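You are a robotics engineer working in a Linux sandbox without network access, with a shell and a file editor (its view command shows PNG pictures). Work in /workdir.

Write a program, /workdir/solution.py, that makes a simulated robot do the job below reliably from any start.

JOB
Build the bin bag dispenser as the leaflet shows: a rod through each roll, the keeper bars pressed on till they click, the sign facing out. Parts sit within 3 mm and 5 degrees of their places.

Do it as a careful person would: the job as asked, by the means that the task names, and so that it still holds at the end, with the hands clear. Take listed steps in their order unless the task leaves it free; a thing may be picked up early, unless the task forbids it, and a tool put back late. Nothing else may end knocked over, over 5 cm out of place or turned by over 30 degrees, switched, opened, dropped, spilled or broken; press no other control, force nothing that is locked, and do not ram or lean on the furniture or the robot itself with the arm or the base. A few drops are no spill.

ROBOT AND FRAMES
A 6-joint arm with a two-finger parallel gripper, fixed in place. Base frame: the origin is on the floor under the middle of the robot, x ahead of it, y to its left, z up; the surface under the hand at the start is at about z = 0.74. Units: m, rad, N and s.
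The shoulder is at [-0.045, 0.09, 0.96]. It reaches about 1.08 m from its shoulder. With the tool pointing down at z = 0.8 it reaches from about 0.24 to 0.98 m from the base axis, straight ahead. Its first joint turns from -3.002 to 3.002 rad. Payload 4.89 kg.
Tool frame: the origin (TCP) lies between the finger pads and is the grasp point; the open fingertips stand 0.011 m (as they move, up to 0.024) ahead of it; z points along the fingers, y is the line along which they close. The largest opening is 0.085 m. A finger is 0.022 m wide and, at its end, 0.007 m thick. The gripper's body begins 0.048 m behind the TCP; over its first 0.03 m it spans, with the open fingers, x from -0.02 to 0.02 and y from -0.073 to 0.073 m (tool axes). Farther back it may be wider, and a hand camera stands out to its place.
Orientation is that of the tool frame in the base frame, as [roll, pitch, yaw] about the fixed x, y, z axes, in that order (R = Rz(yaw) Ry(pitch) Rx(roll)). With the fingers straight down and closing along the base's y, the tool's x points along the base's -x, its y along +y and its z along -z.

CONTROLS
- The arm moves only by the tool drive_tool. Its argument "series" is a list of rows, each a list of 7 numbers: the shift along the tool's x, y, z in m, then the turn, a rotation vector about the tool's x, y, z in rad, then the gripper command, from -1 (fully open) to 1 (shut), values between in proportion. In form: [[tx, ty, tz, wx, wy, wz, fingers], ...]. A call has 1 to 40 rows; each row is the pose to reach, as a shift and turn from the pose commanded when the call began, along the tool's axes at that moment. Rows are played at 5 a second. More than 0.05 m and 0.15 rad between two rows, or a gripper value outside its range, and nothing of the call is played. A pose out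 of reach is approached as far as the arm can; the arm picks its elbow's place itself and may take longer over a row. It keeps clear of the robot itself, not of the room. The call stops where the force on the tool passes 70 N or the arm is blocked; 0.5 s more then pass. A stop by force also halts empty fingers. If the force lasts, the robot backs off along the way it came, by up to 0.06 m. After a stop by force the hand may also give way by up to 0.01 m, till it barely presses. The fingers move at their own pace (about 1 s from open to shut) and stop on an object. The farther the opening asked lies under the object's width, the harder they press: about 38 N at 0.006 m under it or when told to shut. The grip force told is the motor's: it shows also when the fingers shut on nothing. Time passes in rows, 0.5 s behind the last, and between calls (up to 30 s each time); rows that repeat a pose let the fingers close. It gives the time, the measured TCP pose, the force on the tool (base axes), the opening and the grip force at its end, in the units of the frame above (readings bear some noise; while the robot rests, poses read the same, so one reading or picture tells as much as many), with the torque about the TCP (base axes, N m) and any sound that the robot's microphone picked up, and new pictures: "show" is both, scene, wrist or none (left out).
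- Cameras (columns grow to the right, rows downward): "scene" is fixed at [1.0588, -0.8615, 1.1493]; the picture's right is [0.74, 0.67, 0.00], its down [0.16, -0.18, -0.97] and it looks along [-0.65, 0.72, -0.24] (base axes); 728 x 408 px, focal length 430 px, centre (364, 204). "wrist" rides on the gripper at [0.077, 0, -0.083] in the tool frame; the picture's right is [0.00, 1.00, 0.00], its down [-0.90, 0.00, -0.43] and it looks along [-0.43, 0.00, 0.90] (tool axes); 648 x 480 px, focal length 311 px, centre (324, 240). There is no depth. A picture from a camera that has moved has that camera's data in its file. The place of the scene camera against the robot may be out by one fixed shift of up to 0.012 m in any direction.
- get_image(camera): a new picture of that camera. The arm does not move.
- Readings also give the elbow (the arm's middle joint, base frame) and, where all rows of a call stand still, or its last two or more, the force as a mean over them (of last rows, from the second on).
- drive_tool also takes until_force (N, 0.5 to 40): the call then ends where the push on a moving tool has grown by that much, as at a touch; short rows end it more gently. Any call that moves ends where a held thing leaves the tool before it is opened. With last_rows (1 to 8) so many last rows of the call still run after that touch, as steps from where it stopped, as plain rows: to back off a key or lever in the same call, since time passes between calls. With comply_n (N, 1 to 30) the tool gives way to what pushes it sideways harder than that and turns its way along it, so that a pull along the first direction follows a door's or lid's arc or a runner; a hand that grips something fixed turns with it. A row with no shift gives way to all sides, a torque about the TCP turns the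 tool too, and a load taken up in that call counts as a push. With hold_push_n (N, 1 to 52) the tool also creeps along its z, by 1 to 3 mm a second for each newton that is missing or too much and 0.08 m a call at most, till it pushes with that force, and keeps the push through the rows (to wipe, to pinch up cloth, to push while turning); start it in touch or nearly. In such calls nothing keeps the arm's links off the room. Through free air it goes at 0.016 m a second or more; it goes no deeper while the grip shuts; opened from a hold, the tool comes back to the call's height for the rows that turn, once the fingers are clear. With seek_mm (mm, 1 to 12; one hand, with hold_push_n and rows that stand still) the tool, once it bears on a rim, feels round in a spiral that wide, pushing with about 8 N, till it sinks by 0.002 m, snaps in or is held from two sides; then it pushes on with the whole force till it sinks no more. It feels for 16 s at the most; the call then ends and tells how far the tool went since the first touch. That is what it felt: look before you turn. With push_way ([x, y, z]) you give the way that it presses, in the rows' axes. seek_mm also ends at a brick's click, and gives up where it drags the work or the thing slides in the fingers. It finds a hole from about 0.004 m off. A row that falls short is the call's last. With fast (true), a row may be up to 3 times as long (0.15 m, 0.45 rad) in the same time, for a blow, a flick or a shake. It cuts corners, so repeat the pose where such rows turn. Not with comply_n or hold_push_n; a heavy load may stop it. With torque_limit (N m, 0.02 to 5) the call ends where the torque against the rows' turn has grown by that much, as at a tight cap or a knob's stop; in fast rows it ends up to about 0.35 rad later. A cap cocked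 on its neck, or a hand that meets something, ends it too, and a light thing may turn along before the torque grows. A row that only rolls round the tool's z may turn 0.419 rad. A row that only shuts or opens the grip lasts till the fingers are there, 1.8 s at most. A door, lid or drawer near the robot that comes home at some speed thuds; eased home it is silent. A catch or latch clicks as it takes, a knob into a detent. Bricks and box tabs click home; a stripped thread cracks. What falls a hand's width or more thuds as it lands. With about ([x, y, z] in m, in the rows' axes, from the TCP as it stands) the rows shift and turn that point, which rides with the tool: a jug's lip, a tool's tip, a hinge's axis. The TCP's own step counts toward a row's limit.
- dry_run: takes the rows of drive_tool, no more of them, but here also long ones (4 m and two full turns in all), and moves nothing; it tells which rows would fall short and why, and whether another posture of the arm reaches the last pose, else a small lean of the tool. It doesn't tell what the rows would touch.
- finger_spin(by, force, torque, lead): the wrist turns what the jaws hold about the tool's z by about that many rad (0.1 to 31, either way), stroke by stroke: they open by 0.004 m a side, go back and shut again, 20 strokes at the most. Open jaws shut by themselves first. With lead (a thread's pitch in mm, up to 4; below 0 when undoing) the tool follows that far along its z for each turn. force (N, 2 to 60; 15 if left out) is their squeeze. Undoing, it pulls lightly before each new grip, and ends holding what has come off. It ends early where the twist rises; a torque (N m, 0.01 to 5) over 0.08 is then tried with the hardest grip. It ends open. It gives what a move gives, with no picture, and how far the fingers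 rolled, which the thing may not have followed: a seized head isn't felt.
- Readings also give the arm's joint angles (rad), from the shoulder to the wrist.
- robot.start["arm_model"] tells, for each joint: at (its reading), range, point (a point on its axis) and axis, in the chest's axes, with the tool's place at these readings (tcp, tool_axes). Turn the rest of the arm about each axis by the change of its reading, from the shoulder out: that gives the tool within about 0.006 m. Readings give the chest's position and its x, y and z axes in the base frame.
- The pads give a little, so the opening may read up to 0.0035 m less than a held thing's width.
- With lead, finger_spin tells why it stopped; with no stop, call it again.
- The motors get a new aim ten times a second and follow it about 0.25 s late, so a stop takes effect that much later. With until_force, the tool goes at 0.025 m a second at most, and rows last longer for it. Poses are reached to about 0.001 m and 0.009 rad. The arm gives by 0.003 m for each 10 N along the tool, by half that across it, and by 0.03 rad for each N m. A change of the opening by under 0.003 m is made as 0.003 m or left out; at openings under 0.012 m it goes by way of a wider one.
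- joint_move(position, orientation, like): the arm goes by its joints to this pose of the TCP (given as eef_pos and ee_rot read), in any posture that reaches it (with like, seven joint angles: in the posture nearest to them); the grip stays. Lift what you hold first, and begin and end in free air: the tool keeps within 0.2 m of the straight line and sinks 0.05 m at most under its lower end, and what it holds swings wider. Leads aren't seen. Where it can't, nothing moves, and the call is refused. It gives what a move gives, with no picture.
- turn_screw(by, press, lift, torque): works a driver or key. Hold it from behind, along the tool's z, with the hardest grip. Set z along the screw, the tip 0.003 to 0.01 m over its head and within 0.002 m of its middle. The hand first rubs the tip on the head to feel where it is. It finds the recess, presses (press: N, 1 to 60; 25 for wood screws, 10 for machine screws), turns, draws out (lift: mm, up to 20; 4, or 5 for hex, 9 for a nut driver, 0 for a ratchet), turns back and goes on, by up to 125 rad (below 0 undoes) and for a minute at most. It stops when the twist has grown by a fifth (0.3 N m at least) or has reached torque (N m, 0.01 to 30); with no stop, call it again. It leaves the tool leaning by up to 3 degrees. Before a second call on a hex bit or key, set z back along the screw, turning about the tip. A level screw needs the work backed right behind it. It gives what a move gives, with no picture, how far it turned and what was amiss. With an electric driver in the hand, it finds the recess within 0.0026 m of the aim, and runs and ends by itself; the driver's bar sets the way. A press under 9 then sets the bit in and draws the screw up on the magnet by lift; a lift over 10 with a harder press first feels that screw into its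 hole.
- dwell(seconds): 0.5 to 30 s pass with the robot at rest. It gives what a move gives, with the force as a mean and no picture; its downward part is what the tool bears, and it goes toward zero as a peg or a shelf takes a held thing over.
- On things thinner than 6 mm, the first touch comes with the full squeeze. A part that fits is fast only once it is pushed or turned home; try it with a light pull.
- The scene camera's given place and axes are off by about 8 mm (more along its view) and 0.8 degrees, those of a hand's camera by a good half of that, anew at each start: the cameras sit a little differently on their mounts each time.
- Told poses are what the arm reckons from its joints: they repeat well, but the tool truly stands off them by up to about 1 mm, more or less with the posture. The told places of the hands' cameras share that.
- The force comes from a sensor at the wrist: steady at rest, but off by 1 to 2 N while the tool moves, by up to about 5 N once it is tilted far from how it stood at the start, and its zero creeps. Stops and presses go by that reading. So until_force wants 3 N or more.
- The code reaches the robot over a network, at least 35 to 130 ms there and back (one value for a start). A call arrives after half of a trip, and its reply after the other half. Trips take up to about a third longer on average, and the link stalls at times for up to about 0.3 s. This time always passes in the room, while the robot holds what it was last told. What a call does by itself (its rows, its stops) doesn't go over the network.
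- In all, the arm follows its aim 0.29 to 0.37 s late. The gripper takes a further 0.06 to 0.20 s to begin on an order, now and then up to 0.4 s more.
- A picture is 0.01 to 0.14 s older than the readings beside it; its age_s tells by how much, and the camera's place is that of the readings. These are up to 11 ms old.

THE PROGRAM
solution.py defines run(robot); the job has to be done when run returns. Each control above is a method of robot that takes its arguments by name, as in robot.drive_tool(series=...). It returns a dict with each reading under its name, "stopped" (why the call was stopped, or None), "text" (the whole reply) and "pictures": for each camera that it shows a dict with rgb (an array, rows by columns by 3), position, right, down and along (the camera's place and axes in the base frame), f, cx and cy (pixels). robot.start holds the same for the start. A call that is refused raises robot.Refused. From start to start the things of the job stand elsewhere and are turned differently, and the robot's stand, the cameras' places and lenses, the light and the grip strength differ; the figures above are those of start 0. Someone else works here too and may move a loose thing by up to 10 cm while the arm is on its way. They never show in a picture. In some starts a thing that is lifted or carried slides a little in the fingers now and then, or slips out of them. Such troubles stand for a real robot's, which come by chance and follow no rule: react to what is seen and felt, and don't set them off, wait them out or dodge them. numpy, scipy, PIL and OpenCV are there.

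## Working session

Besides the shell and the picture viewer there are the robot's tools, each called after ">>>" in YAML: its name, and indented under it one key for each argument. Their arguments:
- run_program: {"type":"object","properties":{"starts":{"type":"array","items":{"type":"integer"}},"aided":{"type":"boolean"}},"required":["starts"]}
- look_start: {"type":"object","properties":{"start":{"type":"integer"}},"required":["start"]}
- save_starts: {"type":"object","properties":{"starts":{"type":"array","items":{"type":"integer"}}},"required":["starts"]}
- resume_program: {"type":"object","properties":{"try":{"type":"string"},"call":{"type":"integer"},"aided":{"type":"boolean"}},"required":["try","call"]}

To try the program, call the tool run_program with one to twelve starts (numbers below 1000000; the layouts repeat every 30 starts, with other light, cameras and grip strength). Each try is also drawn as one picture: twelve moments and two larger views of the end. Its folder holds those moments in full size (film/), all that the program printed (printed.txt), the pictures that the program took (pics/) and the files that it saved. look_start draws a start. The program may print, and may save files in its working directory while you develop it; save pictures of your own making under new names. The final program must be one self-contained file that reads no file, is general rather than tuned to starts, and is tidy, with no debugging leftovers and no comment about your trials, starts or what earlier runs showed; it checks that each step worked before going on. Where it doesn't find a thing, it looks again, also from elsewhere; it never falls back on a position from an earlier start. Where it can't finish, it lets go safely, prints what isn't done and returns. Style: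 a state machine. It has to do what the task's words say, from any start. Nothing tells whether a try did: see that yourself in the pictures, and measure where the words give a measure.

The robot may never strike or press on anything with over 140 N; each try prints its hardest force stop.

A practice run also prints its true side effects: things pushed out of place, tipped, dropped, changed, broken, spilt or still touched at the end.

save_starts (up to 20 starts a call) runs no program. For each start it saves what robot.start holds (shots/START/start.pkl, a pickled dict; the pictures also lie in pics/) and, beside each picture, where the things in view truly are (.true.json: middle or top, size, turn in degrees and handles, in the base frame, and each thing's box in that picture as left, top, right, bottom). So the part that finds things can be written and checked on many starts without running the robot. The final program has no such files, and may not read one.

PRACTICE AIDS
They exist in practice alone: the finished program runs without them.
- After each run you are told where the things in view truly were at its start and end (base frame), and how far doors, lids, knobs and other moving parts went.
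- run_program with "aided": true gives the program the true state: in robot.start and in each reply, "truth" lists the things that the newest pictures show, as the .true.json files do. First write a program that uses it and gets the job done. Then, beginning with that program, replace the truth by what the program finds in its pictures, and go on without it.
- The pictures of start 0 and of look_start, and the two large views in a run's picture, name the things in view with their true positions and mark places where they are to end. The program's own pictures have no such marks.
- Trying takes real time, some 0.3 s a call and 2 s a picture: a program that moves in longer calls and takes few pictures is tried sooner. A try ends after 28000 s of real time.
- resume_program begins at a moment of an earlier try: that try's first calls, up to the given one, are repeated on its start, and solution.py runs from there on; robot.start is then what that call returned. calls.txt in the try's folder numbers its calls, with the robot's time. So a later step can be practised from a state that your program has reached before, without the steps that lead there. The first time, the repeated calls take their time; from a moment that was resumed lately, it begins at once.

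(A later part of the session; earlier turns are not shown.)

```bash
cd /workdir; cat src/d_arm.py src/f_pilot.py
```

```text
# ---------------------------------------------------------------- the arm

class Setback(Exception):
    """A step did not work as it should."""


class Kinematics:
    """The arm in its elbow-up posture: what it reaches, and where its links are then."""

    UPPER, FORE, SIDE, WRIST, TOOL = 0.425, 0.392, 0.134, 0.1, 0.242
    LINK_RADIUS = 0.06
    MAST = (-0.17, -0.16)
    ROLL_LIMIT = 2.99

    def __init__(self, start):
        self.origin = vec(*start["chest position"]) + (0.06, 0.0, 0.0)

    def solve(self, pose):
        """Returns the last joint's angle, the reach to spare and the joints from the elbow on."""
        z = pose.R[:, 2]
        wrist = pose.p - self.TOOL * z - self.origin
        swing = heading_of(wrist) - math.asin(min(1.0, self.SIDE / max(math.hypot(*wrist[:2]), 1e-6)))
        out, side = level(swing), level(swing + math.pi / 2)
        link = unit(np.cross(z, side))
        roll = math.atan2(np.cross(-link, pose.R[:, 0]) @ z, -link @ pose.R[:, 0])
        fore_end = wrist - self.WRIST * link - self.SIDE * side
        reach = np.linalg.norm(fore_end)
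        lift = math.atan2(fore_end[2], fore_end @ out) + math.acos(
            min(1.0, (reach ** 2 + self.UPPER ** 2 - self.FORE ** 2) / (2 * reach * self.UPPER)))
        elbow = self.UPPER * (out * math.cos(lift) + UP * math.sin(lift))
        camera = pose.p + 0.08 * pose.R[:, 0] - 0.1 * z
        spare = min(self.UPPER + self.FORE - 0.006 - reach, reach - 0.17, fore_end @ out - 0.08,
                    0.85 - abs(z @ side), (self.ROLL_LIMIT - abs(roll)) / 8,
                    *(math.dist(point[:2], self.MAST) - 0.13 for point in (elbow, elbow + self.SIDE * side)),
                    *(math.dist(point[:2], self.origin[:2]) - 0.23 for point in (pose.p, camera)))
        joints = [elbow, fore_end, wrist - self.WRIST * link, wrist, wrist + 0.06 * z]
        return roll, spare, np.array(joints) + self.origin

    def spare(self, pose):
        return self.solve(pose)[1]

    def links(self, pose):
        joints = self.solve(pose)[2]
        return np.linspace(joints[:-1], joints[1:], 9).reshape(-1, 3)

    def with_roll(self, p, z, roll):
        """The pose at `p` that points along `z` with the last joint at `roll`."""
        x = unit(np.cross(level(heading_of(p) + math.pi / 2), z) + 1e-9)
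        pose = Pose(p, np.column_stack([x, np.cross(z, x), z]))
        return pose @ Pose(R=turn(UP * (roll - self.solve(pose)[0])))

    def drawn_in(self, pose):
        """The pose shifted level, towards the middle of the arm's range, till the arm reaches it with ease."""
        wrist = pose.p - self.TOOL * pose.R[:, 2] - self.origin
        way = level(heading_of(wrist)) * np.sign(0.5 - math.hypot(*wrist[:2]))
        roll = np.clip(self.solve(pose)[0], 0.06 - self.ROLL_LIMIT, self.ROLL_LIMIT - 0.06)
        for distance in np.arange(0, 0.3, 0.01):
            drawn = self.with_roll(pose.p + way * distance, pose.R[:, 2], roll) if distance else pose
            if self.spare(drawn) > 0.006:
                return drawn
        return pose

    def sweep(self, a, b, shortcut=0.0):
        """A way from a to b that swings round the arm's foot and turns the last joint within its range.

        Halfway, it is nearer to the foot by `shortcut`.
        """
        def polar(pose):
            wrist = pose.p - self.TOOL * pose.R[:, 2] - self.origin
            azimuth = heading_of(wrist)
            return np.r_[azimuth, math.hypot(*wrist[:2]), pose.p[2], self.solve(pose)[0],
                         turn(-UP * azimuth) @ pose.R[:, 2]]

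        first, last = polar(a), polar(b)

        def way(s):
            azimuth, radius, height, roll, *z = first + s * (last - first)
            z = turn(UP * azimuth) @ unit(z)
            wrist = self.origin + level(azimuth) * (radius - shortcut * math.sin(math.pi * s))
            return self.with_roll(np.r_[(wrist + self.TOOL * z)[:2], height], z, roll)

        return way


def straight(a, b):
    swing = rotvec_of(a.R.T @ b.R)
    return lambda s: Pose(a.p + s * (b.p - a.p), a.R @ turn(s * swing))


def distances(a, b):
    return np.linalg.norm(b.p - a.p), np.linalg.norm(rotvec_of(a.R.T @ b.R))


def steps(way, length=0.04):
    """Poses along a way, after its start, near enough to each other to be rows."""
    count = 1
    while True:
        poses = [way(k / count) for k in range(count + 1)]
        excess = (np.array([distances(a, b) for a, b in zip(poses, poses[1:])]) / (length, 0.14)).max()
        if excess <= 1 or count > 200:
            return poses[1:]
        count = math.ceil(count * min(excess, 8))


class Arm:
    """Drives the tool through poses given in the base frame; `aim` is the pose that was last commanded."""

    FULL_OPENING = 0.085

    def __init__(self, robot):
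        self.robot, self.sounds = robot, []
        self.read(robot.start)
        self.aim, self.asked = self.pose, self.opening

    def read(self, reading):
        self.reading = reading
        self.pose = Pose(reading["eef_pos"], Rotation.from_euler("xyz", reading["ee_rot"]).as_matrix())
        if reading.get("heard"):
            self.sounds.append(str(reading["heard"]))

    @property
    def opening(self):
        return self.reading["opening"]

    @property
    def force(self):
        return vec(*self.reading["ft_force"])

    def picture(self):
        return (self.reading.get("pictures") or {}).get("wrist") or \
            self.robot.get_image(camera="wrist")["pictures"]["wrist"]

    def play(self, poses, **options):
        """One call; tells whether all of its rows were played."""
        fingers = float(np.clip(1 - 2 * self.asked / self.FULL_OPENING, -1, 1))
        rows = [[*q.p.tolist(), *rotvec_of(q.R).tolist(), fingers] for q in (self.aim.inv() @ p for p in poses)]
        held = self.opening if self.asked == 0 and self.reading["gripper_force"] > 10 else 0.0
        try:
            self.read(self.robot.drive_tool(series=rows, **options))
        except self.robot.Refused as refusal:
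            raise Setback(f"a move was refused ({refusal})") from refusal
        arrived = not self.reading["stopped"] and not any(key.startswith("out of reach") for key in self.reading)
        if arrived:
            self.aim = straight(poses[-1], self.pose)(0.25 if np.linalg.norm(self.force) < 3 else 0.0)
        else:
            line = [straight(a, b)(s) for a, b in zip([self.aim] + poses, poses) for s in np.linspace(0, 1, 21)]
            self.aim = min(line, key=lambda pose: np.dot(distances(pose, self.pose), (1, 0.05)))
            if distances(self.aim, self.pose)[0] > 0.005:
                self.aim = self.pose
        if held > 0.002 and self.opening < 0.4 * held:
            raise Setback("the part has slipped out of the fingers")
        return arrived

    def grip(self, opening):
        self.asked = opening
        self.play([self.aim])

    def follow(self, poses, rest=2, **options):
        poses = [row for a, b in zip([self.aim] + poses, poses) for row in steps(straight(a, b), 0.045)] + poses[-1:] * rest
        return all(self.play(poses[first:first + 40], **options) for first in range(0, len(poses), 40))

    def move(self, goal, length=0.02, **options):
        if not self.follow(steps(straight(self.aim, goal), length), **options):
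            raise Setback("the arm was held up on its way")

    def feel(self, goal, force, length=0.004):
        """Goes slowly towards the pose; tells whether it got there without meeting that force."""
        return self.follow(steps(straight(self.aim, goal), length), rest=0, until_force=force)


# ---------------------------------------------------------------- getting about

def straddle(frame, along, depth, width, way, lean=0.0, tilt=0.0):
    """A tool pose across a long part, the fingertips `depth` past a point of the frame's y axis.

    The hand faces along `way` times that axis, leans along it and tilts about it.
    """
    R = frame.R @ turn((0, tilt, 0)) @ hand_axes(way * math.pi / 2, lean)
    return Pose(frame @ (0, along, 0) + R[:, 2] * (depth - tips_ahead(width)), R)


def raised(pose, height):
    """The pose drawn back upwards, in the plane between the fingers."""
    closing = pose.R[:, 1]
    return pose.moved(height * unit(UP - closing * closing[2]))


def cheapest(options, trouble):
    """Of (cost, choice) pairs, the least sum of cost and trouble, with its choice."""
    best = math.inf, None
    for cost, choice in sorted(options, key=lambda option: option[0]):
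        if cost >= best[0]:
            break
        best = min(best, (cost + trouble(choice), choice), key=lambda option: option[0])
    return best


class Pilot:
    """Chooses and drives ways for the hand that keep it, and what it holds, clear of the known things."""

    CRUISE = 0.185       # on long ways nothing hangs lower than this over the table

    def __init__(self, robot, bench):
        self.arm, self.bench, self.kinematics = Arm(robot), bench, Kinematics(robot.start)
        self.camera = Camera(self.arm.picture(), self.arm.pose)
        self.mishaps = []
        self.track()

    def track(self, pose=None):
        """Puts the model of the hand where the hand is, or at a pose that is being weighed."""
        self.bench.hand.pose = pose or self.arm.pose

    def look(self):
        view = View(self.arm.picture(), self.arm.opening, self.camera)
        self.arm.pose = view.told @ self.camera.mount.inv()
        self.track()
        return view

    def room(self, pose, opening, limit, ignore=(), floor=0.0):
        """The clearance of the arm, the hand and its load at this pose, as far as it is under `limit`."""
        hand, radius = self.bench.hand, self.kinematics.LINK_RADIUS
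        hand.shape = hand_shape(round(opening * 1000))
        self.track(pose)
        scene = [p for p in self.bench.scene if p not in ignore]
        moving, links = [hand] + [p for p in scene if p.goes_with(hand)], self.kinematics.links(pose)
        corners = np.vstack([p.pose @ p.shape.corners for p in moving])
        lowest = min(links[:, 2].min() - radius, corners[:, 2].min())
        farthest = max(self.bench.inwards(links).max() + radius, self.bench.inwards(corners).max())
        room = min(limit, lowest - self.bench.table.pose.p[2] - floor, TABLE_DEPTH - farthest)
        for thing in scene:
            if room > -0.002 and thing not in moving:
                give = ROLL_SAG if thing.round and thing.carrier is self.bench.base else 0.0     # a hung roll swings
                room = min(room, thing.shape.gap(thing.pose.inv() @ links, room + radius) - radius,
                           *(p.gap(thing, room) + give for p in moving))
        self.track()
        return room

    def trouble(self, poses, opening, ignore=()):
        """How awkward these poses are: 0 where they are roomy and easy to reach, infinite where they cannot be."""
        spare = min(self.kinematics.spare(pose) for pose in poses)
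        room = 0.008
        for pose in poses:
            if spare < 0 or (room := self.room(pose, opening, room, ignore)) < -0.001:
                return math.inf
        return 2 * max(0.0, 1 - spare / 0.025) + 5 * (1 - room / 0.008) ** 2 + 4 * self.warnings(poses)

    def warnings(self, poses):
        """How often the hand has met something unforeseen on its way to poses like these."""
        return sum(any(np.less(distances(pose, mishap), (0.04, 0.2)).all() for pose in poses) for mishap in self.mishaps)

    def route(self, goal, opening):
        """Poses along the first clear way to the goal: the direct one if it is near, else up, across and down."""
        here, kin = self.arm.aim, self.kinematics
        spare = min(0.0, kin.spare(here), kin.spare(goal)) - 0.004
        rises = [None] * int(distances(here, goal)[0] < 0.2) + [0.2, 0.24, 0.29, 0.35, 0.42]
        for margin, shortcut, rise in product((0.01, 0.002), (0.0, 0.05, -0.08, -0.16), rises):
            tight = [min(margin, self.room(pose, opening, 0.02) - 0.002) for pose in (here, goal)]
            if rise is None:
                legs = [(kin.sweep(here, goal), min(tight), 0.0)]
            else:
                tops = [max(p.p[2], TABLE_Z + rise) for p in (here, goal)]
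                up, down = ([kin.drawn_in(p.at_height(z)) for z in (min(p.p[2] + 0.05, top), top)]
                            for p, top in zip((here, goal), tops))
                legs = [(straight(here, up[0]), tight[0], 0.0), (straight(*up), tight[0], 0.0),
                        (kin.sweep(up[1], down[1], shortcut), margin + 0.002, self.CRUISE - 0.012),
                        (straight(down[1], down[0]), tight[1], 0.0), (straight(down[0], goal), tight[1], 0.0)]
            if all(kin.spare(pose) > spare and self.room(pose, opening, need, floor=floor) >= need - 1e-9
                   for way, need, floor in legs for pose in steps(way, 0.02)):
                return [pose for way, _, _ in legs if sum(distances(way(0), way(1))) > 1e-4 for pose in steps(way)]
        return None

    def travel(self, goal, opening=None):
        """Goes to a pose in free air, changing the opening of an empty hand on the way."""
        if opening is not None:
            self.arm.asked = opening
        route = self.route(goal, max(self.arm.opening, self.arm.asked))
        if route is None:
            raise Setback("there is no clear way for the hand")
        if not self.arm.follow(route or [goal]):
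            self.mishaps.append(goal)
            raise Setback("the arm was held up on its way")
        self.track()

    def aimed_at(self, point, distance, heading, lean):
        """The tool pose that shows the point in the part of the picture that the fingers leave free."""
        R = hand_axes(heading, lean)
        eye = point - distance * R @ self.camera.mount.R @ unit((0, -0.3, 1))
        return Pose(eye - R @ self.camera.mount.p, R)

    def ring(self, point, distance):
        """Up to four poses that show a point from different sides."""
        def clear(pose):
            return self.kinematics.spare(pose) > 0.005 and self.room(pose, Arm.FULL_OPENING, 0.03) > 0.025

        poses = []
        for swing in (-1.5, 0.0, 1.5, math.pi):
            slants = ((heading_of(point) + swing, 0.35), (heading_of(point) + swing + math.pi, -0.65),
                      (heading_of(point) + swing, 0.1), (heading_of(point) + swing + math.pi, -0.4))
            choices = (self.kinematics.drawn_in(self.aimed_at(point, distance, *slant)) for slant in slants)
            poses.append(next(filter(clear, choices), None))
        return [pose for pose in poses if pose]

    def viewpoints(self, part, distance, heading, side=None):
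        """Poses from which the part can be seen, the best first.

        `heading` is the way to face if possible, and `side` a direction from the part in which the eye should be.
        """
        opening = self.arm.opening if self.load else Arm.FULL_OPENING
        clear, ranked = self.camera.beside_hand(opening), []
        points = part.pose @ part.shape.probes[::max(1, len(part.shape.probes) // 60)]
        slants = [(1, lean) for lean in (-0.75, -0.15, 0.05, 0.25, 0.45)]
        if side is not None:
            slants += product((1, 0.75), (-1.0, -0.55, 0.7))
        for swing, (share, lean) in product(np.radians(np.arange(-180, 180, 30)), slants):
            pose = self.aimed_at(part.centre, share * distance, heading + swing, lean)
            eye = pose @ self.camera.mount @ self.camera.error
            if self.kinematics.spare(pose) < 0.01 or self.room(pose, opening, 0.03) < 0.025:
                continue
            lengths = np.linalg.norm(points - eye.p, axis=1)
            self.track(pose)
            hidden = cast([p for p in self.bench.scene if not p.goes_with(part)], eye.p,
                          (points - eye.p) / lengths[:, None])[0] < lengths - 0.02
            self.track()
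            seen = View.sample(clear, self.camera.project(eye.inv() @ points)[0][None])[0] * ~hidden
            merit = 4 * seen.mean() - 0.4 * abs(swing) - abs(lean + 0.1) + share - 4 * self.warnings([pose])
            if self.load:
                merit -= 3 * self.bench.over_edge(pose @ self.load.local @ self.load.shape.middle)
            if side is not None:
                merit += 10 * min(0.5, unit(eye.p - part.centre) @ side)
            ranked.append((merit, heading + swing, pose))
        chosen = []
        for _, facing, pose in sorted(ranked, key=lambda entry: -entry[0]):
            if all(abs(wrap(facing - other)) > 1.0 for other, _ in chosen):
                chosen.append((facing, pose))
        return [pose for _, pose in chosen]

    def tour(self, poses):
        """Goes to each of the poses to which there is a way, an empty hand wide open, and yields there."""
        for pose in poses:
            if self.route(pose, self.arm.opening if self.load else Arm.FULL_OPENING) is not None:
                self.travel(pose, None if self.load else Arm.FULL_OPENING)
                yield pose

    @property
    def load(self):
        return next((part for part in self.bench.parts if part.carrier is self.bench.hand), None)

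    @property
    def heading(self):
        return heading_of(-self.arm.pose.R[:, 0])
```

```bash
cd /workdir; cat src/g_worker.py
```

```text
# ---------------------------------------------------------------- handling parts

Grip = namedtuple("Grip", "pose opening")

HOVER = 0.06
FAN, WIDE_FAN = (5, 30, 55, 80), (-70, -45, -20, 5, 30, 55, 80, 105, 130)
FAN_MIDDLE, FAN_REACH = (0.42, 0.45), 0.62


class HemmedIn(Setback):
    """There is no room for any of the (cost, grip) pairs on a part."""

    def __init__(self, part, grips):
        super().__init__(f"there is no room to take the {part.name}")
        self.part, self.grips = part, grips


def near(a, b):
    return np.linalg.norm(a.p - b.p) < 0.008 and abs(a.R[:, 1] @ b.R[:, 1]) > 0.998


class Worker:
    """Finds, takes, carries and lets go of parts."""

    def __init__(self, robot):
        self.bench = Bench()
        self.pilot = Pilot(robot, self.bench)
        self.arm = self.pilot.arm

    # ------------------------------------------------------------ looking

    def scan(self, azimuths):
        """Pictures of the table from two rings of places round the robot."""
        poses = [Pose(level(azimuth) * radius + UP * (TABLE_Z + rise), hand_axes(azimuth, lean))
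                 for way, radius, rise, lean in ((1, 0.54, 0.45, -0.15), (-1, 0.74, 0.42, 0.3))
                 for azimuth in np.radians(azimuths[::way])]
        return self.shots_from(poses)

    def shots_from(self, poses):
        return [(self.arm.picture(), self.arm.opening) for _ in self.pilot.tour(map(self.pilot.kinematics.drawn_in, poses))]

    def views(self, shots):
        return [View(picture, opening, self.pilot.camera) for picture, opening in shots]

    def seek(self, thing):
        """Looks for a lost thing round its last place, then all over the table."""
        find = self.bench.find_again if thing.width else self.bench.find
        centre = thing.centre
        for distance, reach in ((0.4, 0.22), (0.52, 0.4)):
            views = [self.pilot.look() for _ in self.pilot.tour(self.pilot.ring(centre, distance))]
            if len(views) > 1 and find(views, thing, centre, reach):
                return
        find(self.views(self.scan(FAN)), thing, FAN_MIDDLE, FAN_REACH)

    def look(self):
        """A new view; gives up the step if it shows that something on the table has been moved."""
        view = self.pilot.look()
        gone = self.bench.gone(view)
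        for thing in gone:
            self.bench.lose(thing)
        if gone:
            raise Setback("no longer in its place: " + ", ".join(thing.name for thing in gone))
        return view

    def locate(self, part, heading=None, distance=0.34, side=None):
        """Looks at a part from above and takes its place from the view, which it returns."""
        bench = self.bench
        if not part.known:
            raise Setback(f"the {part.name} has not been found")
        if side is None and part.on_end and not part.round:
            side = self.near_face(part)
        chain, views = dict.fromkeys([bench.root(part), part]), []
        poses = self.pilot.viewpoints(part, distance, heading_of(part.centre) if heading is None else heading, side)
        if bench.root(part).carrier is bench.astray:        # its height is open, so it takes two views
            views = [self.look() for _ in islice(self.pilot.tour(poses[1:]), 1)]
        missing = None
        for _ in islice(self.pilot.tour(poses), 2):
            view = self.look()
            missing = next((p for p in chain if not bench.confirm(views + [view], p)), None)
            if missing is None:
                return view
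        if missing is None:
            raise Setback(f"there is no way to look at the {part.name}")
        bench.lose(missing)
        raise Setback(f"the {missing.name} is not where it was")

    def near_face(self, part):
        """The normal of the face that a flat part turns to the robot."""
        return part.pose.R[:, 0] * math.copysign(1, (vec(0.3, 0.3, 1.0) - part.centre) @ part.pose.R[:, 0])

    # ------------------------------------------------------------ taking

    @staticmethod
    def short_of(part, pose, distance):
        """Where the open hand is before it comes to a grip: above it, or behind it if a flat part stands on end."""
        return pose.moved(-distance * pose.R[:, 2]) if part.on_end and not part.round else raised(pose, distance)

    def best_grip(self, part, grips, onward):
        """The grip that is easiest both to take and, by `onward(part in hand)`, to go on with, after its trouble."""
        def trouble(grip):
            in_hand, group = grip.pose.inv() @ part.pose, self.bench.group(part)
            own = self.pilot.trouble([self.short_of(part, grip.pose, by) for by in (0, 0.015, 0.03)], grip.opening, group)
            if own < math.inf:
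                own = max(own, self.pilot.trouble([grip.pose], part.width_along(in_hand.R[1]), group))
            return own + onward(in_hand) if own < math.inf else own

        return cheapest([(cost, grip) for cost, grip in grips if grip.pose.R[2, 2] < -0.25], trouble)

    def choose_grip(self, part, grips, onward):
        _, grip = self.best_grip(part, grips, onward)
        if grip is None:
            raise HemmedIn(part, grips)
        return grip

    def above(self, pose, height):
        return self.pilot.kinematics.drawn_in(raised(pose, height))

    def hover(self, part, grip):
        """Brings the open hand over a part, and makes sure that the part has not been moved meanwhile."""
        bench, located = self.bench, part.pose
        for second_try in (False, True):
            self.pilot.travel(self.pilot.kinematics.drawn_in(self.short_of(part, grip.pose, HOVER)), grip.opening)
            view = self.look()
            root = bench.root(part)
            sharp = bench.confirm([view], root) if root in bench.rods else bench.confirm_as_one(view, root)
            seen = evidence([view], bench.scene, part, slack=4.0)
            if seen.colour > 0.5 and (second_try or sharp and seen.sides > 0.4) and near(part.pose, located):
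                return
            self.locate(part)
            if not near(part.pose, located):
                break
        raise Setback(f"the {part.name} is not under the hand")

    def grasp(self, part, grip):
        """Comes down on a part that has been located and shuts the fingers on it."""
        arm, on_part = self.arm, part.pose.inv() @ grip.pose
        self.hover(part, grip)
        goal = grip.pose.moved((part.pose @ on_part).p - grip.pose.p) if part.round else part.pose @ on_part
        arm.move(self.short_of(part, goal, 0.03))
        if not arm.feel(goal, 7):
            self.pilot.mishaps.append(goal)
            raise Setback(f"the fingers met something on the way down to the {part.name}")
        arm.grip(0.0)
        self.pilot.track()
        if not self.holds(part):
            raise Setback(f"the fingers did not shut on the {part.name}")

    def take(self, part, grip):
        self.grasp(part, grip)
        part.berths = [(part.carrier, part.local)]
        part.put_on(self.bench.hand)
        part.local = self.squared(part)
        self.withdraw()
        self.measure_load(self.pilot.look())

    @staticmethod
    def squared(part):
        """The pose of a part in the hand once the pads have lined it up between them."""
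        R, middle = part.local.R, part.shape.middle
        grip_point = vec(middle[0], part.local.inv().p[1], middle[2])
        for axis in [1] if part.round else np.argsort(np.abs(R[1]))[:2]:
            R = turn(np.cross(R[:, axis], unit(R[:, axis] * (1, 0, 1)))) @ R
        return Pose((part.local @ grip_point) * (1, 0, 1) - R @ grip_point, R)

    def spanned(self, part):
        """The width of a part between the pads."""
        return part.width_along(self.bench.hand.pose.R[:, 1] @ part.pose.R)

    def holds(self, part):
        return -0.0036 < self.arm.opening - self.spanned(part) < 0.003

    def measure_load(self, view):
        """Takes from the view how the held part sits in the fingers."""
        part = self.pilot.load
        if not self.holds(part):
            raise Setback(f"the {part.name} has slipped out")
        if not self.bench.confirm_held(view, part):
            raise Setback(f"the {part.name} sits askew in the fingers")

    # ------------------------------------------------------------ sliding

    def presses(self, part):
        """The (cost, grip) pairs that set the fingertips on top of a lying part, astride it if it is round."""
        frame, opening, presses = upright(Pose(part.centre, part.pose.R)), 0.55 * part.width * part.round, []
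        for along in vec(0, 0.4, -0.4, 0.8, -0.8) * part.shape.half[1]:
            height = 0.1 - cast([part], frame @ (0, along, 0.1), -frame.R[:, 2:].T)[0][0] - 0.15 * opening
            presses += [(30 * abs(along) + 3 * abs(lean) + 3 * abs(tilt),
                         Grip(straddle(frame @ Pose(height * UP), along, 0, opening, way, lean, tilt), opening))
                        for way, lean, tilt in product(BOTH_WAYS, (0, 0.4, -0.4, 0.8, -0.8), (0, 0.3, -0.3))]
        return presses

    def choose_slide(self, part, grips):
        """The level shift after which a part can be had by one of the grips, and how to press on it for that."""
        bench, start, presses = self.bench, part.pose, self.presses(part)
        group = bench.group(part)

        def gaps(shift):
            part.pose = start.moved(shift + 0.002 * UP)
            return np.array([part.gap(other, 0.002) for other in bench.scene if other not in group])

        def easiest_press(shift):
            return cheapest(presses, lambda press: self.pilot.trouble(
                [raised(press.pose, 0.03)] + [press.pose.moved(s * shift) for s in (0, 0.5, 1)], press.opening, group))

        def trouble(shift):
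            if any((gaps(s * shift) < tight - 0.002).any() for s in np.linspace(0.1, 1, 10)):
                return math.inf
            part.pose = start.moved(shift)
            moved = [(cost, Grip(grip.pose.moved(shift), grip.opening)) for cost, grip in grips]
            edge = max(map(bench.over_edge, part.pose @ part.shape.corners[::7]))
            return 5 * edge + easiest_press(shift)[0] + self.best_grip(part, moved, lambda in_hand: 0)[0]

        tight, along = gaps(0), heading_of(start.R[:, 1])
        _, shift = cheapest([(40 * length, length * level(along + math.radians(swing)))
                             for length, swing in product((0.03, 0.06, 0.1, 0.14), range(0, 360, 30))], trouble)
        part.pose = start
        if shift is None:
            raise Setback(f"there is no way to slide the {part.name} clear")
        return shift, easiest_press(shift)[1]

    def slide(self, part, shift, press):
        """Drags a part along under the pressed fingertips; how far it has followed them has to be seen."""
        arm = self.arm
        self.hover(part, press)
        if arm.feel(raised(press.pose, -0.012), 5):
            raise Setback(f"the {part.name} is not felt under the fingers")
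        arm.follow([arm.aim] * 6 + steps(straight(arm.aim, arm.aim.moved(shift)), 0.005),
                   hold_push_n=7, push_way=(-UP @ arm.aim.R).tolist())
        arm.aim = arm.pose
        part.pose, part.tumbled = part.pose.moved(shift), True
        self.bench.lose(part)
        self.withdraw()

    # ------------------------------------------------------------ putting down

    def choose_place(self, in_hand, places, opening, ignore):
        """Of (cost, pose) pairs for a held part, the one that is easiest for the hand, with its trouble."""
        def trouble(place):
            tool = place @ in_hand.inv()
            return self.pilot.trouble([tool, raised(tool, 0.015), raised(tool, 0.035)], opening, ignore)

        return cheapest(places, trouble)

    def bring(self, holder, places, opening, heights):
        """Brings the held part over its place on the holder, looking at both from each of the heights.

        `places` gives the (cost, pose) pairs to choose from. Returns the tool pose that puts the part there.
        """
        bench, part, root = self.bench, self.pilot.load, self.bench.root(holder)
        for just_located in (False, True, True):
            _, place = self.choose_place(part.local, places(), opening, bench.group(part))
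            if place is None or not holder.known:
                raise Setback(f"there is no room to put the {part.name} down")
            on_holder = holder.pose.inv() @ place
            part.berths[1:] = [(holder, on_holder)]
            for height in heights:
                self.pilot.travel(self.above(holder.pose @ on_holder @ part.local.inv(), height))
                view, before = self.pilot.look(), holder.centre
                self.measure_load(view)
                there = bench.confirm_as_one(view, root)
                if not there and (just_located or height < heights[0]):          # the hand may hide its edges
                    there = np.mean([c for p in bench.group(root) for c in view.colours(p, bench.scene)] or [1]) > 0.8
                if not there or np.linalg.norm(holder.centre - before) > 0.01:
                    self.locate(root)
                    break
            else:
                return holder.pose @ on_holder @ part.local.inv()
        raise Setback(f"the {holder.name} cannot be made out under the {part.name}")

    def let_go(self, carrier, opening, pose=None):
        """Opens the fingers and draws them clear; the part is then on the carrier."""
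        self.pilot.track()
        self.pilot.load.put_on(carrier, pose)
        self.arm.grip(opening)
        self.withdraw()

    def withdraw(self):
        here = self.arm.aim
        self.arm.move(raised(here, 0.03), 0.012, rest=0)
        self.arm.move(self.above(here, HOVER))
        self.pilot.track()

    def free_places(self, part, middle, tilts):
        """The (cost, pose) pairs of a part lying free on the table near a point, for (cost, tilt) pairs about its length."""
        bench, before, places = self.bench, part.local, []
        group = bench.group(part)
        others = [p for p in bench.scene if p not in group]
        for x, y, yaw in product((0, 0.08, -0.08, 0.16, -0.16), (0, 0.08, -0.08, 0.16, -0.16), np.radians(np.arange(0, 360, 30))):
            spot = flat(middle[0] + x, middle[1] + y, bench.table.pose.p[2] + 0.004, yaw)
            poses = [tilted(spot, tilt) @ Pose(-part.shape.middle) for _, tilt in tilts]
            poses = [pose.moved(UP * (spot.p[2] - (pose @ part.shape.corners)[:, 2].min())) for pose in poses]
            part.pose = poses[0]
            corners = part.pose @ part.shape.corners
            if bench.inwards(corners).min() > 0.01 and all(p.gap(other, 0.02) > 0.015 for p, other in product(group, others)):
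                risk = 10 * math.hypot(x, y) + 10 * max(map(bench.over_edge, corners))
                places += [(risk + cost, pose) for (cost, _), pose in zip(tilts, poses)]
        part.local = before
        return places

    def set_down(self, places, opening):
        """Lowers the held part at one of the places till it touches, and lets go; where it then lies has to be seen."""
        part = self.pilot.load
        _, place = self.choose_place(part.local, places, opening, self.bench.group(part))
        if place is None:
            raise Setback(f"there is no room to put the {part.name} down")
        goal = place @ part.local.inv()
        self.pilot.travel(self.above(goal, 0.05))
        self.arm.feel(goal.moved(-0.008 * UP), 4, 0.003)
        self.arm.move(self.arm.aim.moved(0.0015 * UP), rest=0)
        self.let_go(self.bench.astray, opening)
        part.lost = True

    def put_back(self):
        """Sets the held part down where it was taken from or, failing that, on the table."""
        part = self.pilot.load
        carrier, local = part.berths[0]
        berth, tilts = carrier.pose @ local, [(0, tilt) for tilt in np.radians(np.arange(0, 360, 15 if part.round else 360))]
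        places = [(way < 0, tilted(turned_round(berth, way), tilt)) for way, (_, tilt) in product(BOTH_WAYS, tilts)]
        places += [(20 + cost, pose) for cost, pose in self.free_places(part, berth.p, tilts)]
        self.set_down(places, self.spanned(part) + 0.01)
```

```bash
cd /workdir; cat src/e_bench.py; sed -n 255,385p src/h_job.py
```

```text
# ---------------------------------------------------------------- the things on the table

ON_TABLE = (0.01, 0.01, 0, 0, 0, 0.1)
IN_SLOT = (0.0003, 0.006, 0, 0, 0.03, 0.003)
SUNK = (0, 0.002, 0.004, 0.04, 0.02, 0)
IN_CRADLE = (0.001, 0.008, 0, 0, 0, 0.01)
IN_REST = (0, 0.008, 0, 0, 0, 0)
CROSSWISE = (0.002, 0, 0.002, 0.02, 0, 0.02)
ASTRAY = (0.004, 0.004, 0.004, 0.05, 0.05, 0.05)
IN_HAND = (0.004, 0.0004, 0.004, 0.004, 0.04, 0.004)
EDGE_ON = (0.0004, 0, 0, 0, 0, 0.004)

STANDING = Pose((0, 0, ROLL_HALF), turn((-math.pi / 2, 0, 0)))


class Bench:
    """What is known of the things on the table."""

    def __init__(self):
        self.table = Part("table", None, local=flat(0, 0, TABLE_Z))
        self.front = None                                   # a pose on the table's front edge, x pointing inwards
        self.astray = Part("heap", None, self.table)       # carries the parts that lie or lean anyhow
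        self.hand = Part("hand", None)
        self.base = Part("base", base_shape(), self.table)
        self.rack = Part("plate rack", rack_shape(), self.table)
        self.rest = Part("rod rest", rest_shape(), self.table)
        self.leaflet = Part("leaflet", leaflet_shape(), self.table)
        self.plates = [Part("side plate", plate_shape(), self.rack, flat(x, 0, RACK_FLOOR), 0.006)
                       for x in (-RACK_PITCH, 0)]
        self.sign = Part("sign", sign_shape(), self.rack, flat(RACK_PITCH, 0, RACK_FLOOR), 0.004)
        self.rods = [Part("rod", rod_shape(), self.rest, flat(x, 0, REST_ROD_Z), 2 * ROD_R)
                     for x in (-REST_PITCH, 0, REST_PITCH)]
        self.rolls = [Part(f"{name} roll", roll_shape(paint), self.table, STANDING, 2 * ROLL_R)
                      for name, paint in (("blue", BLUE), ("green", GREEN), ("black", BLACK))]
        self.keepers = [Part("keeper bar", keeper_shape(), self.table, width=0.016) for _ in range(2)]
        self.parts = [self.base, self.rack, self.rest, self.leaflet, *self.rolls, *self.keepers,
                      *self.plates, self.sign, *self.rods]
        self.done = set()                                   # the parts that are in their places
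        for part in self.parts:
            part.lost = part.carrier is self.table

    @property
    def scene(self):
        return [part for part in self.parts if part.known]

    def inwards(self, points):
        """How far the points are behind the table's front edge; till that is found, in the table's middle."""
        return (self.front.inv() @ points)[..., 0] if self.front else np.full(np.shape(points)[:-1], TABLE_DEPTH / 2)

    def over_edge(self, point):
        """How likely, from 0 to 1, a thing that falls from this point is to end on the floor."""
        return float(np.clip(1 - self.inwards(point) / 0.1, 0, 1))

    def group(self, part):
        """The part and all that it carries."""
        return [part] + [p for p in self.parts if p is not part and p.goes_with(part) and not p.lost]

    def root(self, part):
        """The thing on the table, or in the hand, that carries the part."""
        return part if part.carrier in (self.table, self.astray, self.hand) else self.root(part.carrier)

    def freedom(self, part):
        if part.carrier is self.hand:
            return Freedom(part, EDGE_ON) if part is self.sign else Freedom(part, IN_HAND, self.hand.pose)
        if part.carrier in (self.table, self.astray):
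            return Freedom(part, ON_TABLE if part.carrier is self.table else ASTRAY, Pose(part.centre))
        if part.round:
            return Freedom(part, IN_REST if part in self.rods else IN_CRADLE, upright(part.pose))
        return Freedom(part, np.maximum(IN_SLOT, SUNK) if part.tumbled else IN_SLOT, Pose(part.centre, part.pose.R))

    def refine(self, views, part, reaches=NARROW):
        """Fits the part together with what carries it and the loose parts on that."""
        loose = [p for p in self.group(self.root(part)) if not p.threaded and p not in self.done]
        fit(views, self.scene, [self.freedom(p) for p in loose], reaches)

    def confirm(self, views, part):
        """Tells whether the views show the part about where it is thought to be, and if so takes its place from them."""
        if part in self.rods:
            fit(views, self.scene, [Freedom(part, CROSSWISE)])
            return max(evidence(views, self.scene, part).sides, Hunt(views, self.scene, part).merit_of([part.pose])[0]) > 0.35
        group = self.group(self.root(part))
        before = [p.local for p in group]
        for reaches in (NARROW, WIDE):
            self.refine(views, part, reaches)
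            if self.borne_out(views, part):
                return True
            for p, local in zip(group, before):
                p.local = local
        return False

    def confirm_held(self, view, part):
        """The same for the held part, which may have slid and swung between the pads.

        The sign is seen edge on, and so only how it lies between them. Little may show of a part that has tumbled.
        """
        def refined():
            self.refine([view], part, FINE)
            seen = evidence([view], self.scene, part)
            sound = seen.colour > 0.5 and (seen.sides if part is self.sign else seen.ends) > 0.3
            sound = sound or part.tumbled and seen.colour > 0.3 and max(seen.sides, seen.ends) > 0.4
            return sound * (seen.sides + seen.ends), part.local

        before = part.local
        if part in self.rods:
            merit, local = HeldRod(view, part).best()
            if merit > 0.75:
                part.local = local
                self.refine([view], part, FINE)
            return merit > 0.75
        merit, local = refined()
        shifts = np.array(list(product(np.arange(-12, 12.1, 0.5), (-0.4, 0, 0.4), np.arange(-6, 12.1)))) / 1000
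        turns = np.outer(np.arange(-12, 13) * 0.015, EYE[1])
        for swing in (0, 0.25, -0.25) if part is not self.sign else ():
            if merit < (1.4 if swing else 1.7):
                part.local = Pose(0.015 * UP, turn((0, swing, 0))) @ before.moved(-0.015 * UP)
                for scale in (1, 0.25):
                    align(view, self.scene, part, self.hand.pose, shifts * scale, turns * scale)
                if (other := refined())[0] > 1.1 * merit:
                    merit, local = other
        part.local = local if merit else before
        return merit > 0

    def confirm_as_one(self, view, thing):
        """The same for a thing on the table and all on it, taken as one piece."""
        before = thing.local
        for reaches in (NARROW, WIDE):
            fit([view], self.scene, [Freedom(thing, ON_TABLE, Pose(thing.centre))], reaches)
            seen = evidence([view], self.scene, *self.group(thing), slack=2.0)
            if seen.sides > 0.5 and seen.ends > 0.3:
                return True
            thing.local = before
        return False

    def borne_out(self, views, part):
        """Tells whether the views bear out the part, by itself or, as they may hide it, with the things on it."""
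        def sound(*parts):
            seen = evidence(views, self.scene, *parts)
            return seen.sides > 0.45 and seen.ends > 0.3 and seen.colour > 0.5

        return sound(part) or sound(*(p for p in self.group(part) if not p.threaded))

    def gone(self, view):
        """The things on the table that the view shows not to be where they were."""
        scene = self.scene
        colours = {p: view.colours(p, scene) for p in scene if p.carrier in (self.table, self.astray) and p is not self.leaflet}
        return [part for part, values in colours.items() if len(values) > 60 and np.mean(values) < 0.2]

    def lose(self, part):
        """Notes that a part has to be looked for."""
        if part.carrier is self.hand:
            part.put_on(self.astray, part.pose.moved(UP * (TABLE_Z + 0.03 - part.centre[2])))
            part.tumbled = True
        else:
            part.berths = [(part.carrier, part.local)]
        for rod in self.rods:
            rod.tumbled |= rod.carrier is part
        part.lost = True

    def calibrate(self, views, reaches, fingers=None):
        freedoms = [self.freedom(part) for part in self.scene]
        fit(views, self.scene, [Freedom(self.table, (0, 0, 0.0005, 0, 0, 0))] + freedoms, reaches, True, fingers)

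    def merit(self, views, scene, parts, slack=1.3):
        return np.mean([np.prod(evidence(views, scene, p, slack=max(slack, 3.0 * (p in self.rods)))) ** (1 / 3) for p in parts])

    def find(self, views, part, centre, reach, slack=1.3):
        """Searches the views for a thing on the table; tells whether they show it."""
        def has_room():
            return all(part.gap(other, 0.0) >= -0.006 for other in others)

        group, start = self.group(part), part.pose
        others = [p for p in self.scene if p not in group]
        round_about = abs(start.R[2, 1]) > 0.9
        yaws = [0.0] if round_about else np.radians(np.arange(0, 360, 4))
        best = None, 0.0
        for rank, motion in enumerate(search(views, group, centre, reach, yaws, 16)):
            if rank >= 2 and best[1] > 0.72:
                break
            for way in BOTH_WAYS[:1 + (part is self.base)]:       # the base looks much the same from both ends
                part.pose = turned_round(motion @ start, way)
                if has_room():
                    fit(views, others + group, [self.freedom(part)], WIDE)
                    if has_room() and (merit := self.merit(views, others + group, group, slack)) > best[1]:
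                        best = part.pose, merit
        for view in views:
            view.maps.clear()
        part.lost = best[1] < 0.55
        part.pose = start if part.lost else best[0]
        return not part.lost

    def find_again(self, views, part, centre, reach):
        """The same for a lost part, which may be back in a berth or lie anyhow."""
        scene = self.scene
        hunt, best = Hunt(views, scene, part), (0.5, None, part.carrier, part.local)
        for in_berth in self.guesses(hunt, centre, reach):
            merit = hunt.merit_of([part.pose], 0.3 if part.threaded else 0.7)[0]
            if part not in self.rods:
                merit = 0.75 * self.merit(views, scene + [part], [part]) + 0.25 * merit
            if in_berth or all(part.gap(other, 0.0) > -0.003 for other in scene if other is not part.carrier):
                best = max(best, (merit + 0.06 * in_berth, in_berth, part.carrier, part.local), key=lambda entry: entry[0])
            part.lost = True
        _, in_berth, part.carrier, part.local = best
        part.lost, part.tumbled = in_berth is None, part.tumbled or not in_berth
        for rod in self.group(part)[1:] if part in self.rolls and in_berth is False else ():
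            self.lose(rod)
            self.find_again(views, rod, centre, reach)
            rod.lost = False        # a rod that shows nowhere else is still in its roll
        return not part.lost

    def guesses(self, hunt, centre, reach):
        """Puts the hunted part in each of its likely places in turn, and yields whether that is a berth."""
        part, views, scene = hunt.part, hunt.views, self.scene + [hunt.part]
        for carrier, local in [berth for berth in part.berths if berth[0] is not self.table] + [part.home]:
            part.carrier, part.local = carrier, local
            if not carrier.known or carrier is self.table and not self.find(views, part, centre, reach):
                continue
            if carrier.shape:
                poses = [part.pose @ Pose((0, shift, 0)) for shift in np.arange(-0.12, 0.12, 0.002)]
                part.pose = poses[hunt.merit_of(poses, 0.3).argmax()]
            if part not in self.rods:
                fit(views, scene, [self.freedom(part)], WIDE)
            yield True
        for pose, half_turn in product(hunt.poses(centre, reach, 5), (0, math.pi)[:1 + (part in self.plates)]):
            part.put_on(self.astray, upright(pose) if part.round else pose)
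            part.pose = part.flipped(0, half_turn, 0)
            if part not in self.rods:
                fit(views, scene, [Freedom(part, np.multiply(ASTRAY, 3), Pose(part.centre))], WIDE)
            for roll in self.rolls if part in self.rods else ():
                if roll.known and part.gap(roll, 0.0) < -0.005 and abs(part.pose.R[:, 1] @ roll.pose.R[:, 1]) > 0.93:
                    part.put_on(roll)
            yield False

    def press_keeper(self):
        keeper, plate = self.first_open(self.bench.keepers), self.bare_plate()
        if not self.pilot.load:
            self.locate(self.bench.base)
        if not self.fetch_flat(keeper):
            return State.TIP
        self.insert(plate, lambda: self.places(keeper), KEEPER_SKIRT, 30)
        for along in (0, 0.07, -0.07):
            if not self.clicked():
                self.push_down(keeper, along, 35)
        if not self.clicked():
            raise Setback("the keeper bar did not click")
        self.done.add(keeper)
        return self.next_state()

    def read_keeper(self, keeper):
        """Locates a keeper bar that has tumbled, and finds which way up it is.

        Its underside has the dark groove, its sides a faint seam, and its top is plain.
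        """
        def line(pose, unseen):
            keeper.pose = pose
            lines = [view.groove(keeper, self.bench.scene) for view in views]
            return max((depth for depth in lines if depth is not None), default=unseen)

        across = upright(keeper.pose)
        views = [self.locate(keeper, across.yaw, 0.26, way * across.R[:, 0]) for way in BOTH_WAYS]
        poses = [keeper.flipped(0, quarter * math.pi / 2, 0) for quarter in range(4)]
        merits = [line(pose, 0.15) - line(poses[k - 2], 0.0) + 0.015 * pose.R[2, 2] for k, pose in enumerate(poses)]
        keeper.pose = poses[np.argmax(merits)]

    def push_down(self, part, along, force):
        """Presses on the top of a part with the shut fingertips."""
        top = part.pose @ Pose((0, 0, part.shape.hi[2]))
        _, pose = cheapest([(0, straddle(top, along, 0, 0, way)) for way in BOTH_WAYS],
                           lambda pose: self.pilot.trouble([pose, raised(pose, 0.03)], 0, [part]))
        if pose is None:
            raise Setback(f"there is no room to press on the {part.name}")
        self.pilot.travel(self.above(pose, 0.03), 0.0)
        self.arm.move(raised(pose, 0.012))
        self.arm.feel(raised(pose, -0.006 - 0.0003 * force), force, 0.0025)
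        self.withdraw()

    def fit_sign(self):
        base, sign = self.bench.base, self.bench.sign
        if sign.carrier is base and sign.tumbled:
            self.read_sign()
        if sign.carrier is not base or not self.seated(sign):
            if not self.fetch_flat(sign):
                return State.SHELVE if sign.on_end and not self.pilot.load else State.UPEND
            self.insert(base, lambda: self.places(sign), SIGN_SLOT_TOP - FLOOR, 12)
        return self.next_state()

    def read_sign(self):
        """Locates the sign and makes sure on which of its faces, and which way up, its print is."""
        sign = self.bench.sign
        for _ in range(2):
            view = self.locate(sign, heading_of(sign.pose.R[:, 0]), 0.3, -sign.pose.R[:, 0])
            for _ in range(2):
                if view.blue_field(sign, self.bench.scene) > 0.08:
                    sign.tumbled = False
                    return
                sign.pose = sign.flipped(math.pi, 0, 0)
            sign.pose = sign.flipped(0, 0, math.pi)
        raise Setback("the print on the sign cannot be made out")

    # ------------------------------------------------------------ parts that have fallen over

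    def slide_clear(self):
        """Slides the part that was found hemmed in to where the fingers can get round it."""
        bench, part = self.bench, self.setback.part
        if not part.on_end and part.carrier in (bench.table, bench.astray):
            self.slide(part, *self.choose_slide(part, self.setback.grips))
        return State.RECOVER

    def tip_keeper(self):
        """Takes a keeper bar by the rim that is uppermost, and sets it down on its groove or on an edge.

        From that edge it falls onto its groove or, if it lay upside down, onto its side.
        """
        keeper, opening = self.first_open(self.bench.keepers), KEEPER_H + 0.005
        places = self.free_places(keeper, keeper.centre, ((0, 0), (3, 0.65), (3, -0.65), (30, 2.22), (30, -2.22)))

        def onward(in_hand):
            return self.choose_place(in_hand, places, opening, [keeper])[0]

        if not self.pilot.load:
            grips = []
            for quarter, way, lean in product(range(4), BOTH_WAYS, (0, 0.3, -0.3, 0.6, -0.6)):
                top = tilted(Pose(keeper.centre, keeper.pose.R), quarter * math.pi / 2) @ Pose((0, 0, KEEPER_H / 2))
                pose = straddle(top, -way * 0.01, 0.0045 - 0.006 * abs(lean), KEEPER_H, way, lean)
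                grips.append((6 * abs(lean) + 10 * (1 - top.R[2, 2]), Grip(pose, KEEPER_H + 0.012)))
            self.take(keeper, self.choose_grip(keeper, grips, onward))
        self.set_down(places, opening)
        return State.RECOVER

    @staticmethod
    def end_grips(part):
        """Leaning grips towards an end of a flat part, across whichever of its faces the fingers can get at."""
        grips = []
        for quarter, way, lean, aside, bite in product(range(4), BOTH_WAYS, (0.6, 0.45, 0.3, -0.6), (0.036, 0.054),
                                                       (0.014, 0.009, 0.0052, 0.004, 0.0032)):
            frame = tilted(Pose(part.centre, part.pose.R), quarter * math.pi / 2)
            width, height = 2 * part.shape.half[[2, 0] if quarter % 2 else [0, 2]]
            pose = straddle(frame @ Pose((0, 0, height / 2 - bite + 0.0115 * math.sin(abs(lean)))),
                            -np.sign(lean) * way * aside, 0, width, way, lean)
            cost = 2 * abs(lean - 0.55) + 20 * aside + 1500 * max(0, 0.006 - bite) - 100 * bite + 3 * (1 - frame.R[2, 2])
            grips.append((cost, Grip(pose, width + 0.013)))
        return grips

    def stands(self, part):
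        """Where a flat part can stand on its end and then be taken by its upper edge.

        Returns the holder, how far the part enters it, and (cost, pose on the holder) pairs.
        """
        bench, before, stands = self.bench, part.local, []
        if part is bench.sign:
            holder, slots, floor, top, onward = bench.rack, (-RACK_PITCH, 0), RACK_FLOOR, RIB_TOP, self.shelves()
        else:
            holder, slots, floor, top, onward = bench.base, self.free_channels(), FLOOR, CHANNEL_TOP, self.places(part)
        for x, yaw, way in product(slots, (0, math.pi), BOTH_WAYS):
            stand = flat(x, 0, floor + part.shape.hi[1], yaw) @ Pose(R=turn((way * math.pi / 2, 0, 0)))
            stand, troubles = stand @ Pose(-part.shape.middle), []
            part.pose = holder.pose @ stand
            for _ in range(1 + (part is bench.sign)):
                troubles.append(min(self.edge_grip(part, onward)[0], 30))
                part.pose = part.flipped(0, math.pi, 0)
            stands.append((sum(troubles), stand))
        part.local = before
        return holder, top - floor, stands
```

```bash
cd /workdir; ALL=1 dev/lg 35_133 60 115 | cut -c1-200; cat dev/rp.py | head -80
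```

```text
    .62 t=158.9 22r  [0.2748, 0.6765, 1.0503] F[0.7, -2.2, -0.8] o=0.0659
    .64 t=162.5 14r  [0.3127, 0.5558, 1.05] F[-1.0, 0.9, -1.2] o=0.0659
    .66 t=166.2 14r  [0.4342, 0.5843, 1.0498] F[-1.9, 1.2, -1.2] o=0.0659
    .68 t=174.3 36r  [0.3818, 0.6717, 1.0502] F[0.3, -2.2, -0.7] o=0.0659
  find#69 rod rest True 50/46/67 [0.358 0.636 0.752]
== PLATE 69 t 174.3 cpu 63
    .70 t=183.1 29r  [0.4012, 0.3924, 1.017] F[-1.6, -4.8, 0.0] o=0.0659
  load#71 side plate 92/75/97 [-32.4, 0.2, 37.0] pitch -34.2 slope 89.8 err [0.3, -0.5, 0.3] tilt 90
  one#71 base False [1.0, 0.0, 0.95] err [0.2, -0.7, 0.6] tilt 0
    .72 t=187.9 10r  [0.4826, 0.5053, 0.9984] F[0.6, -2.1, -0.6] o=0.0659
  gone ['rod rest']
!! no longer in its place: rod rest
    .74 t=192.9 20r  [0.5621, 0.5099, 0.8317] F[1.4, -4.1, 0.3] o=0.0659
    .75 t=197.6 20r 4 [0.561, 0.5091, 0.7802] F[1.4, -4.0, 1.5] o=0.0659 TOUCH 20
    .76 t=198.6 1r  [0.561, 0.509, 0.7819] F[1.2, -4.2, 0.5] o=0.0659
    .77 t=199.9 1r  [0.561, 0.509, 0.7819] F[1.0, -4.2, 1.2] o=0.076
    .78 t=201.2 3r  [0.5617, 0.5092, 0.812] F[1.2, -3.7, 0.1] o=0.076
    .79 t=202.7 4r  [0.5624, 0.5096, 0.8419] F[1.7, -4.2, -0.2] o=0.076
    .80 t=206.5 15r  [0.2749, 0.676, 1.0504] F[1.1, -1.9, 0.2] o=0.085
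    .82 t=210.1 14r  [0.3125, 0.5557, 1.0502] F[-1.4, 1.3, 0.2] o=0.085
    .84 t=213.7 14r  [0.4355, 0.5847, 1.05] F[-1.8, 1.0, -0.1] o=0.085
    .86 t=221.8 36r  [0.3818, 0.672, 1.0499] F[0.2, -2.7, 0.6] o=0.085
  find#87 rod rest True 50/47/68 [0.358 0.636 0.752]
    .88 t=226.8 11r  [0.5209, 0.5354, 1.0682] F[0.9, -2.2, 0.4] o=0.085
    .90 t=230.5 14r  [0.5115, 0.4095, 1.0674] F[-0.4, 1.2, -0.1] o=0.085
    .92 t=234.1 14r  [0.636, 0.391, 1.0678] F[-2.6, 1.4, -0.5] o=0.085
    .94 t=242.2 36r  [0.6112, 0.4856, 1.0673] F[-0.7, -1.8, 0.7] o=0.085
  fallen#95 side plate True heap [0.584 0.467 0.767] [-1. -0. -0.] err [-0.3, -1.1, 0.5] tilt 90
== PLATE 95 t 242.2 cpu 73
    .96 t=251.0 17r  [0.6425, 0.4452, 1.0136] F[-0.3, -0.4, 0.4] o=0.085
    .98 t=253.9 10r  [0.6324, 0.507, 1.0132] F[-0.2, -1.4, 0.4] o=0.085
  seen#99 side plate True 66/31/97 err [-2.6, -1.5, 0.9] tilt 90
  grip side plate [-0.01   0.044  0.033] [ 0.19 -0.39 -0.9 ] cpu 74
    .100 t=258.7 16r  [0.5646, 0.5059, 0.84] F[1.6, -3.8, 0.5] o=0.0792
  one#101 side plate True [0.68, 0.6, 0.98] err [-2.6, 0.5, -0.4] tilt 90
    .102 t=260.6 4r  [0.5621, 0.5065, 0.8096] F[1.1, -3.2, 0.3] o=0.0792
    .103 t=262.9 8r 7 [0.5615, 0.5063, 0.7799] F[1.2, -3.6, 0.0] o=0.0792
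    .104 t=264.9 1r  [0.5616, 0.5064, 0.7799] F[1.0, -3.5, 0.1] o=0.0659
    .105 t=266.2 3r  [0.5622, 0.5062, 0.8094] F[1.6, -2.7, -1.5] o=0.0659
    .106 t=267.7 4r  [0.563, 0.5067, 0.8396] F[1.3, -4.0, -0.7] o=0.0659
  load#107 side plate 100/81/99 [-35.6, 0.3, 30.1] pitch -25.2 slope -0.1 err [-0.9, -1.2, -0.1] tilt 90
    .108 t=273.1 31r  [0.4297, 0.4028, 1.0892] F[-0.7, -5.1, -0.6] o=0.0203 heard:thud STOP stopped in row 22: the held thing left the tool; the command
!! the part has slipped out of the fingers
    .109 t=274.7 1r  [0.4298, 0.4027, 1.0892] F[-1.7, -5.2, 0.9] o=0.03
    .110 t=278.5 15r  [0.3747, 0.452, 1.0683] F[1.4, -2.5, 0.3] o=0.0846
    .112 t=282.1 14r  [0.391, 0.3486, 1.0678] F[0.2, 1.1, 0.5] o=0.0846
    .114 t=285.8 14r  [0.4961, 0.3137, 1.068] F[-1.9, 1.9, -0.6] o=0.0846
"""offline: restore a Job at a snapshot of a run"""
import glob
exec(open('dev/lib.py').read())
_s=open('dev/spy.py').read(); exec(_s[:_s.index('RESUME=None')])
def rundir(r):
    a=str(r).split('_'); return glob.glob(f'runs/{int(a[0]):03d}_start'+(a[1] if len(a)>1 else '*'))[0]
def dec(l):
    l=dict(l)
    if l.get('pictures'): l['pictures']={c:dict(p,rgb=cv2.imdecode(p['rgb'],1)) if np.ndim(p['rgb'])<3 else p for c,p in l['pictures'].items()}
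    return l
class Stop(Exception): pass
class Fake:
    class Refused(Exception): pass
    def __init__(s,rec,n=0): s.rec=rec; s.start=dec(rec[0][2]); s.n=n; s.live=False
    def __getattr__(s,name):
        def call(**kw):
            if not s.live or s.n+1>=len(s.rec) or s.rec[s.n+1][0]!=name: raise Stop((s.n,name))
            s.n+=1; return dec(s.rec[s.n][2])
        return call
class Run:
    def __init__(s,r): s.dir=rundir(r); s.rec,s.models=pickle.load(open(s.dir+'/rec.pkl','rb'))
    def snap(s,n,tag=''):
        c=[m for m in s.models if m[0]<=n and tag in m[1]]
        return c[-1]
    def job(s,n,tag=''):
        m=s.snap(n,tag); f=Fake(s.rec,n); j=Job(f); load_state(j,m[2])
        k=n
        while 'eef_pos' not in s.rec[k][2]: k-=1
        j.arm.read(dec(s.rec[k][2]))
        if s.rec[n][2].get('pictures'): j.arm.pose=told_pose(s.rec[n][2]['pictures']['wrist'])@j.pilot.camera.mount.inv()
        j.arm.aim=j.arm.pose; j.pilot.track(); return j
    def view(s,n,j):
        k=n
        while 'opening' not in s.rec[k][2]: k-=1
        return View(dec(s.rec[n][2])['pictures']['wrist'],s.rec[k][2]['opening'],j.pilot.camera)
    def show(s,ns,scale=1,tag='',crop=None):
        ims=[]
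        for n in ns:
            j=s.job(n,tag); im=draw(s.view(n,j),j.bench.scene,scale=scale)
            if crop: im=im[crop[1]*scale:crop[3]*scale,crop[0]*scale:crop[2]*scale].copy()
            cv2.putText(im,str(n),(5,18),0,0.6,(0,255,255),2); ims.append(im)
        return ims
def save(ims,cols=2,path='v/a.png'):
    while len(ims)%cols and len(ims)>cols: ims=ims+[ims[0]*0]
    cv2.imwrite(path,np.vstack([np.hstack(ims[i:i+cols]) for i in range(0,len(ims),cols)]))
if __name__=='__main__' and len(sys.argv)>2 and sys.argv[0].endswith('rp.py'):
    save(Run(sys.argv[1]).show([int(a) for a in sys.argv[2:]],scale=2 if len(sys.argv)==3 else 1))
```

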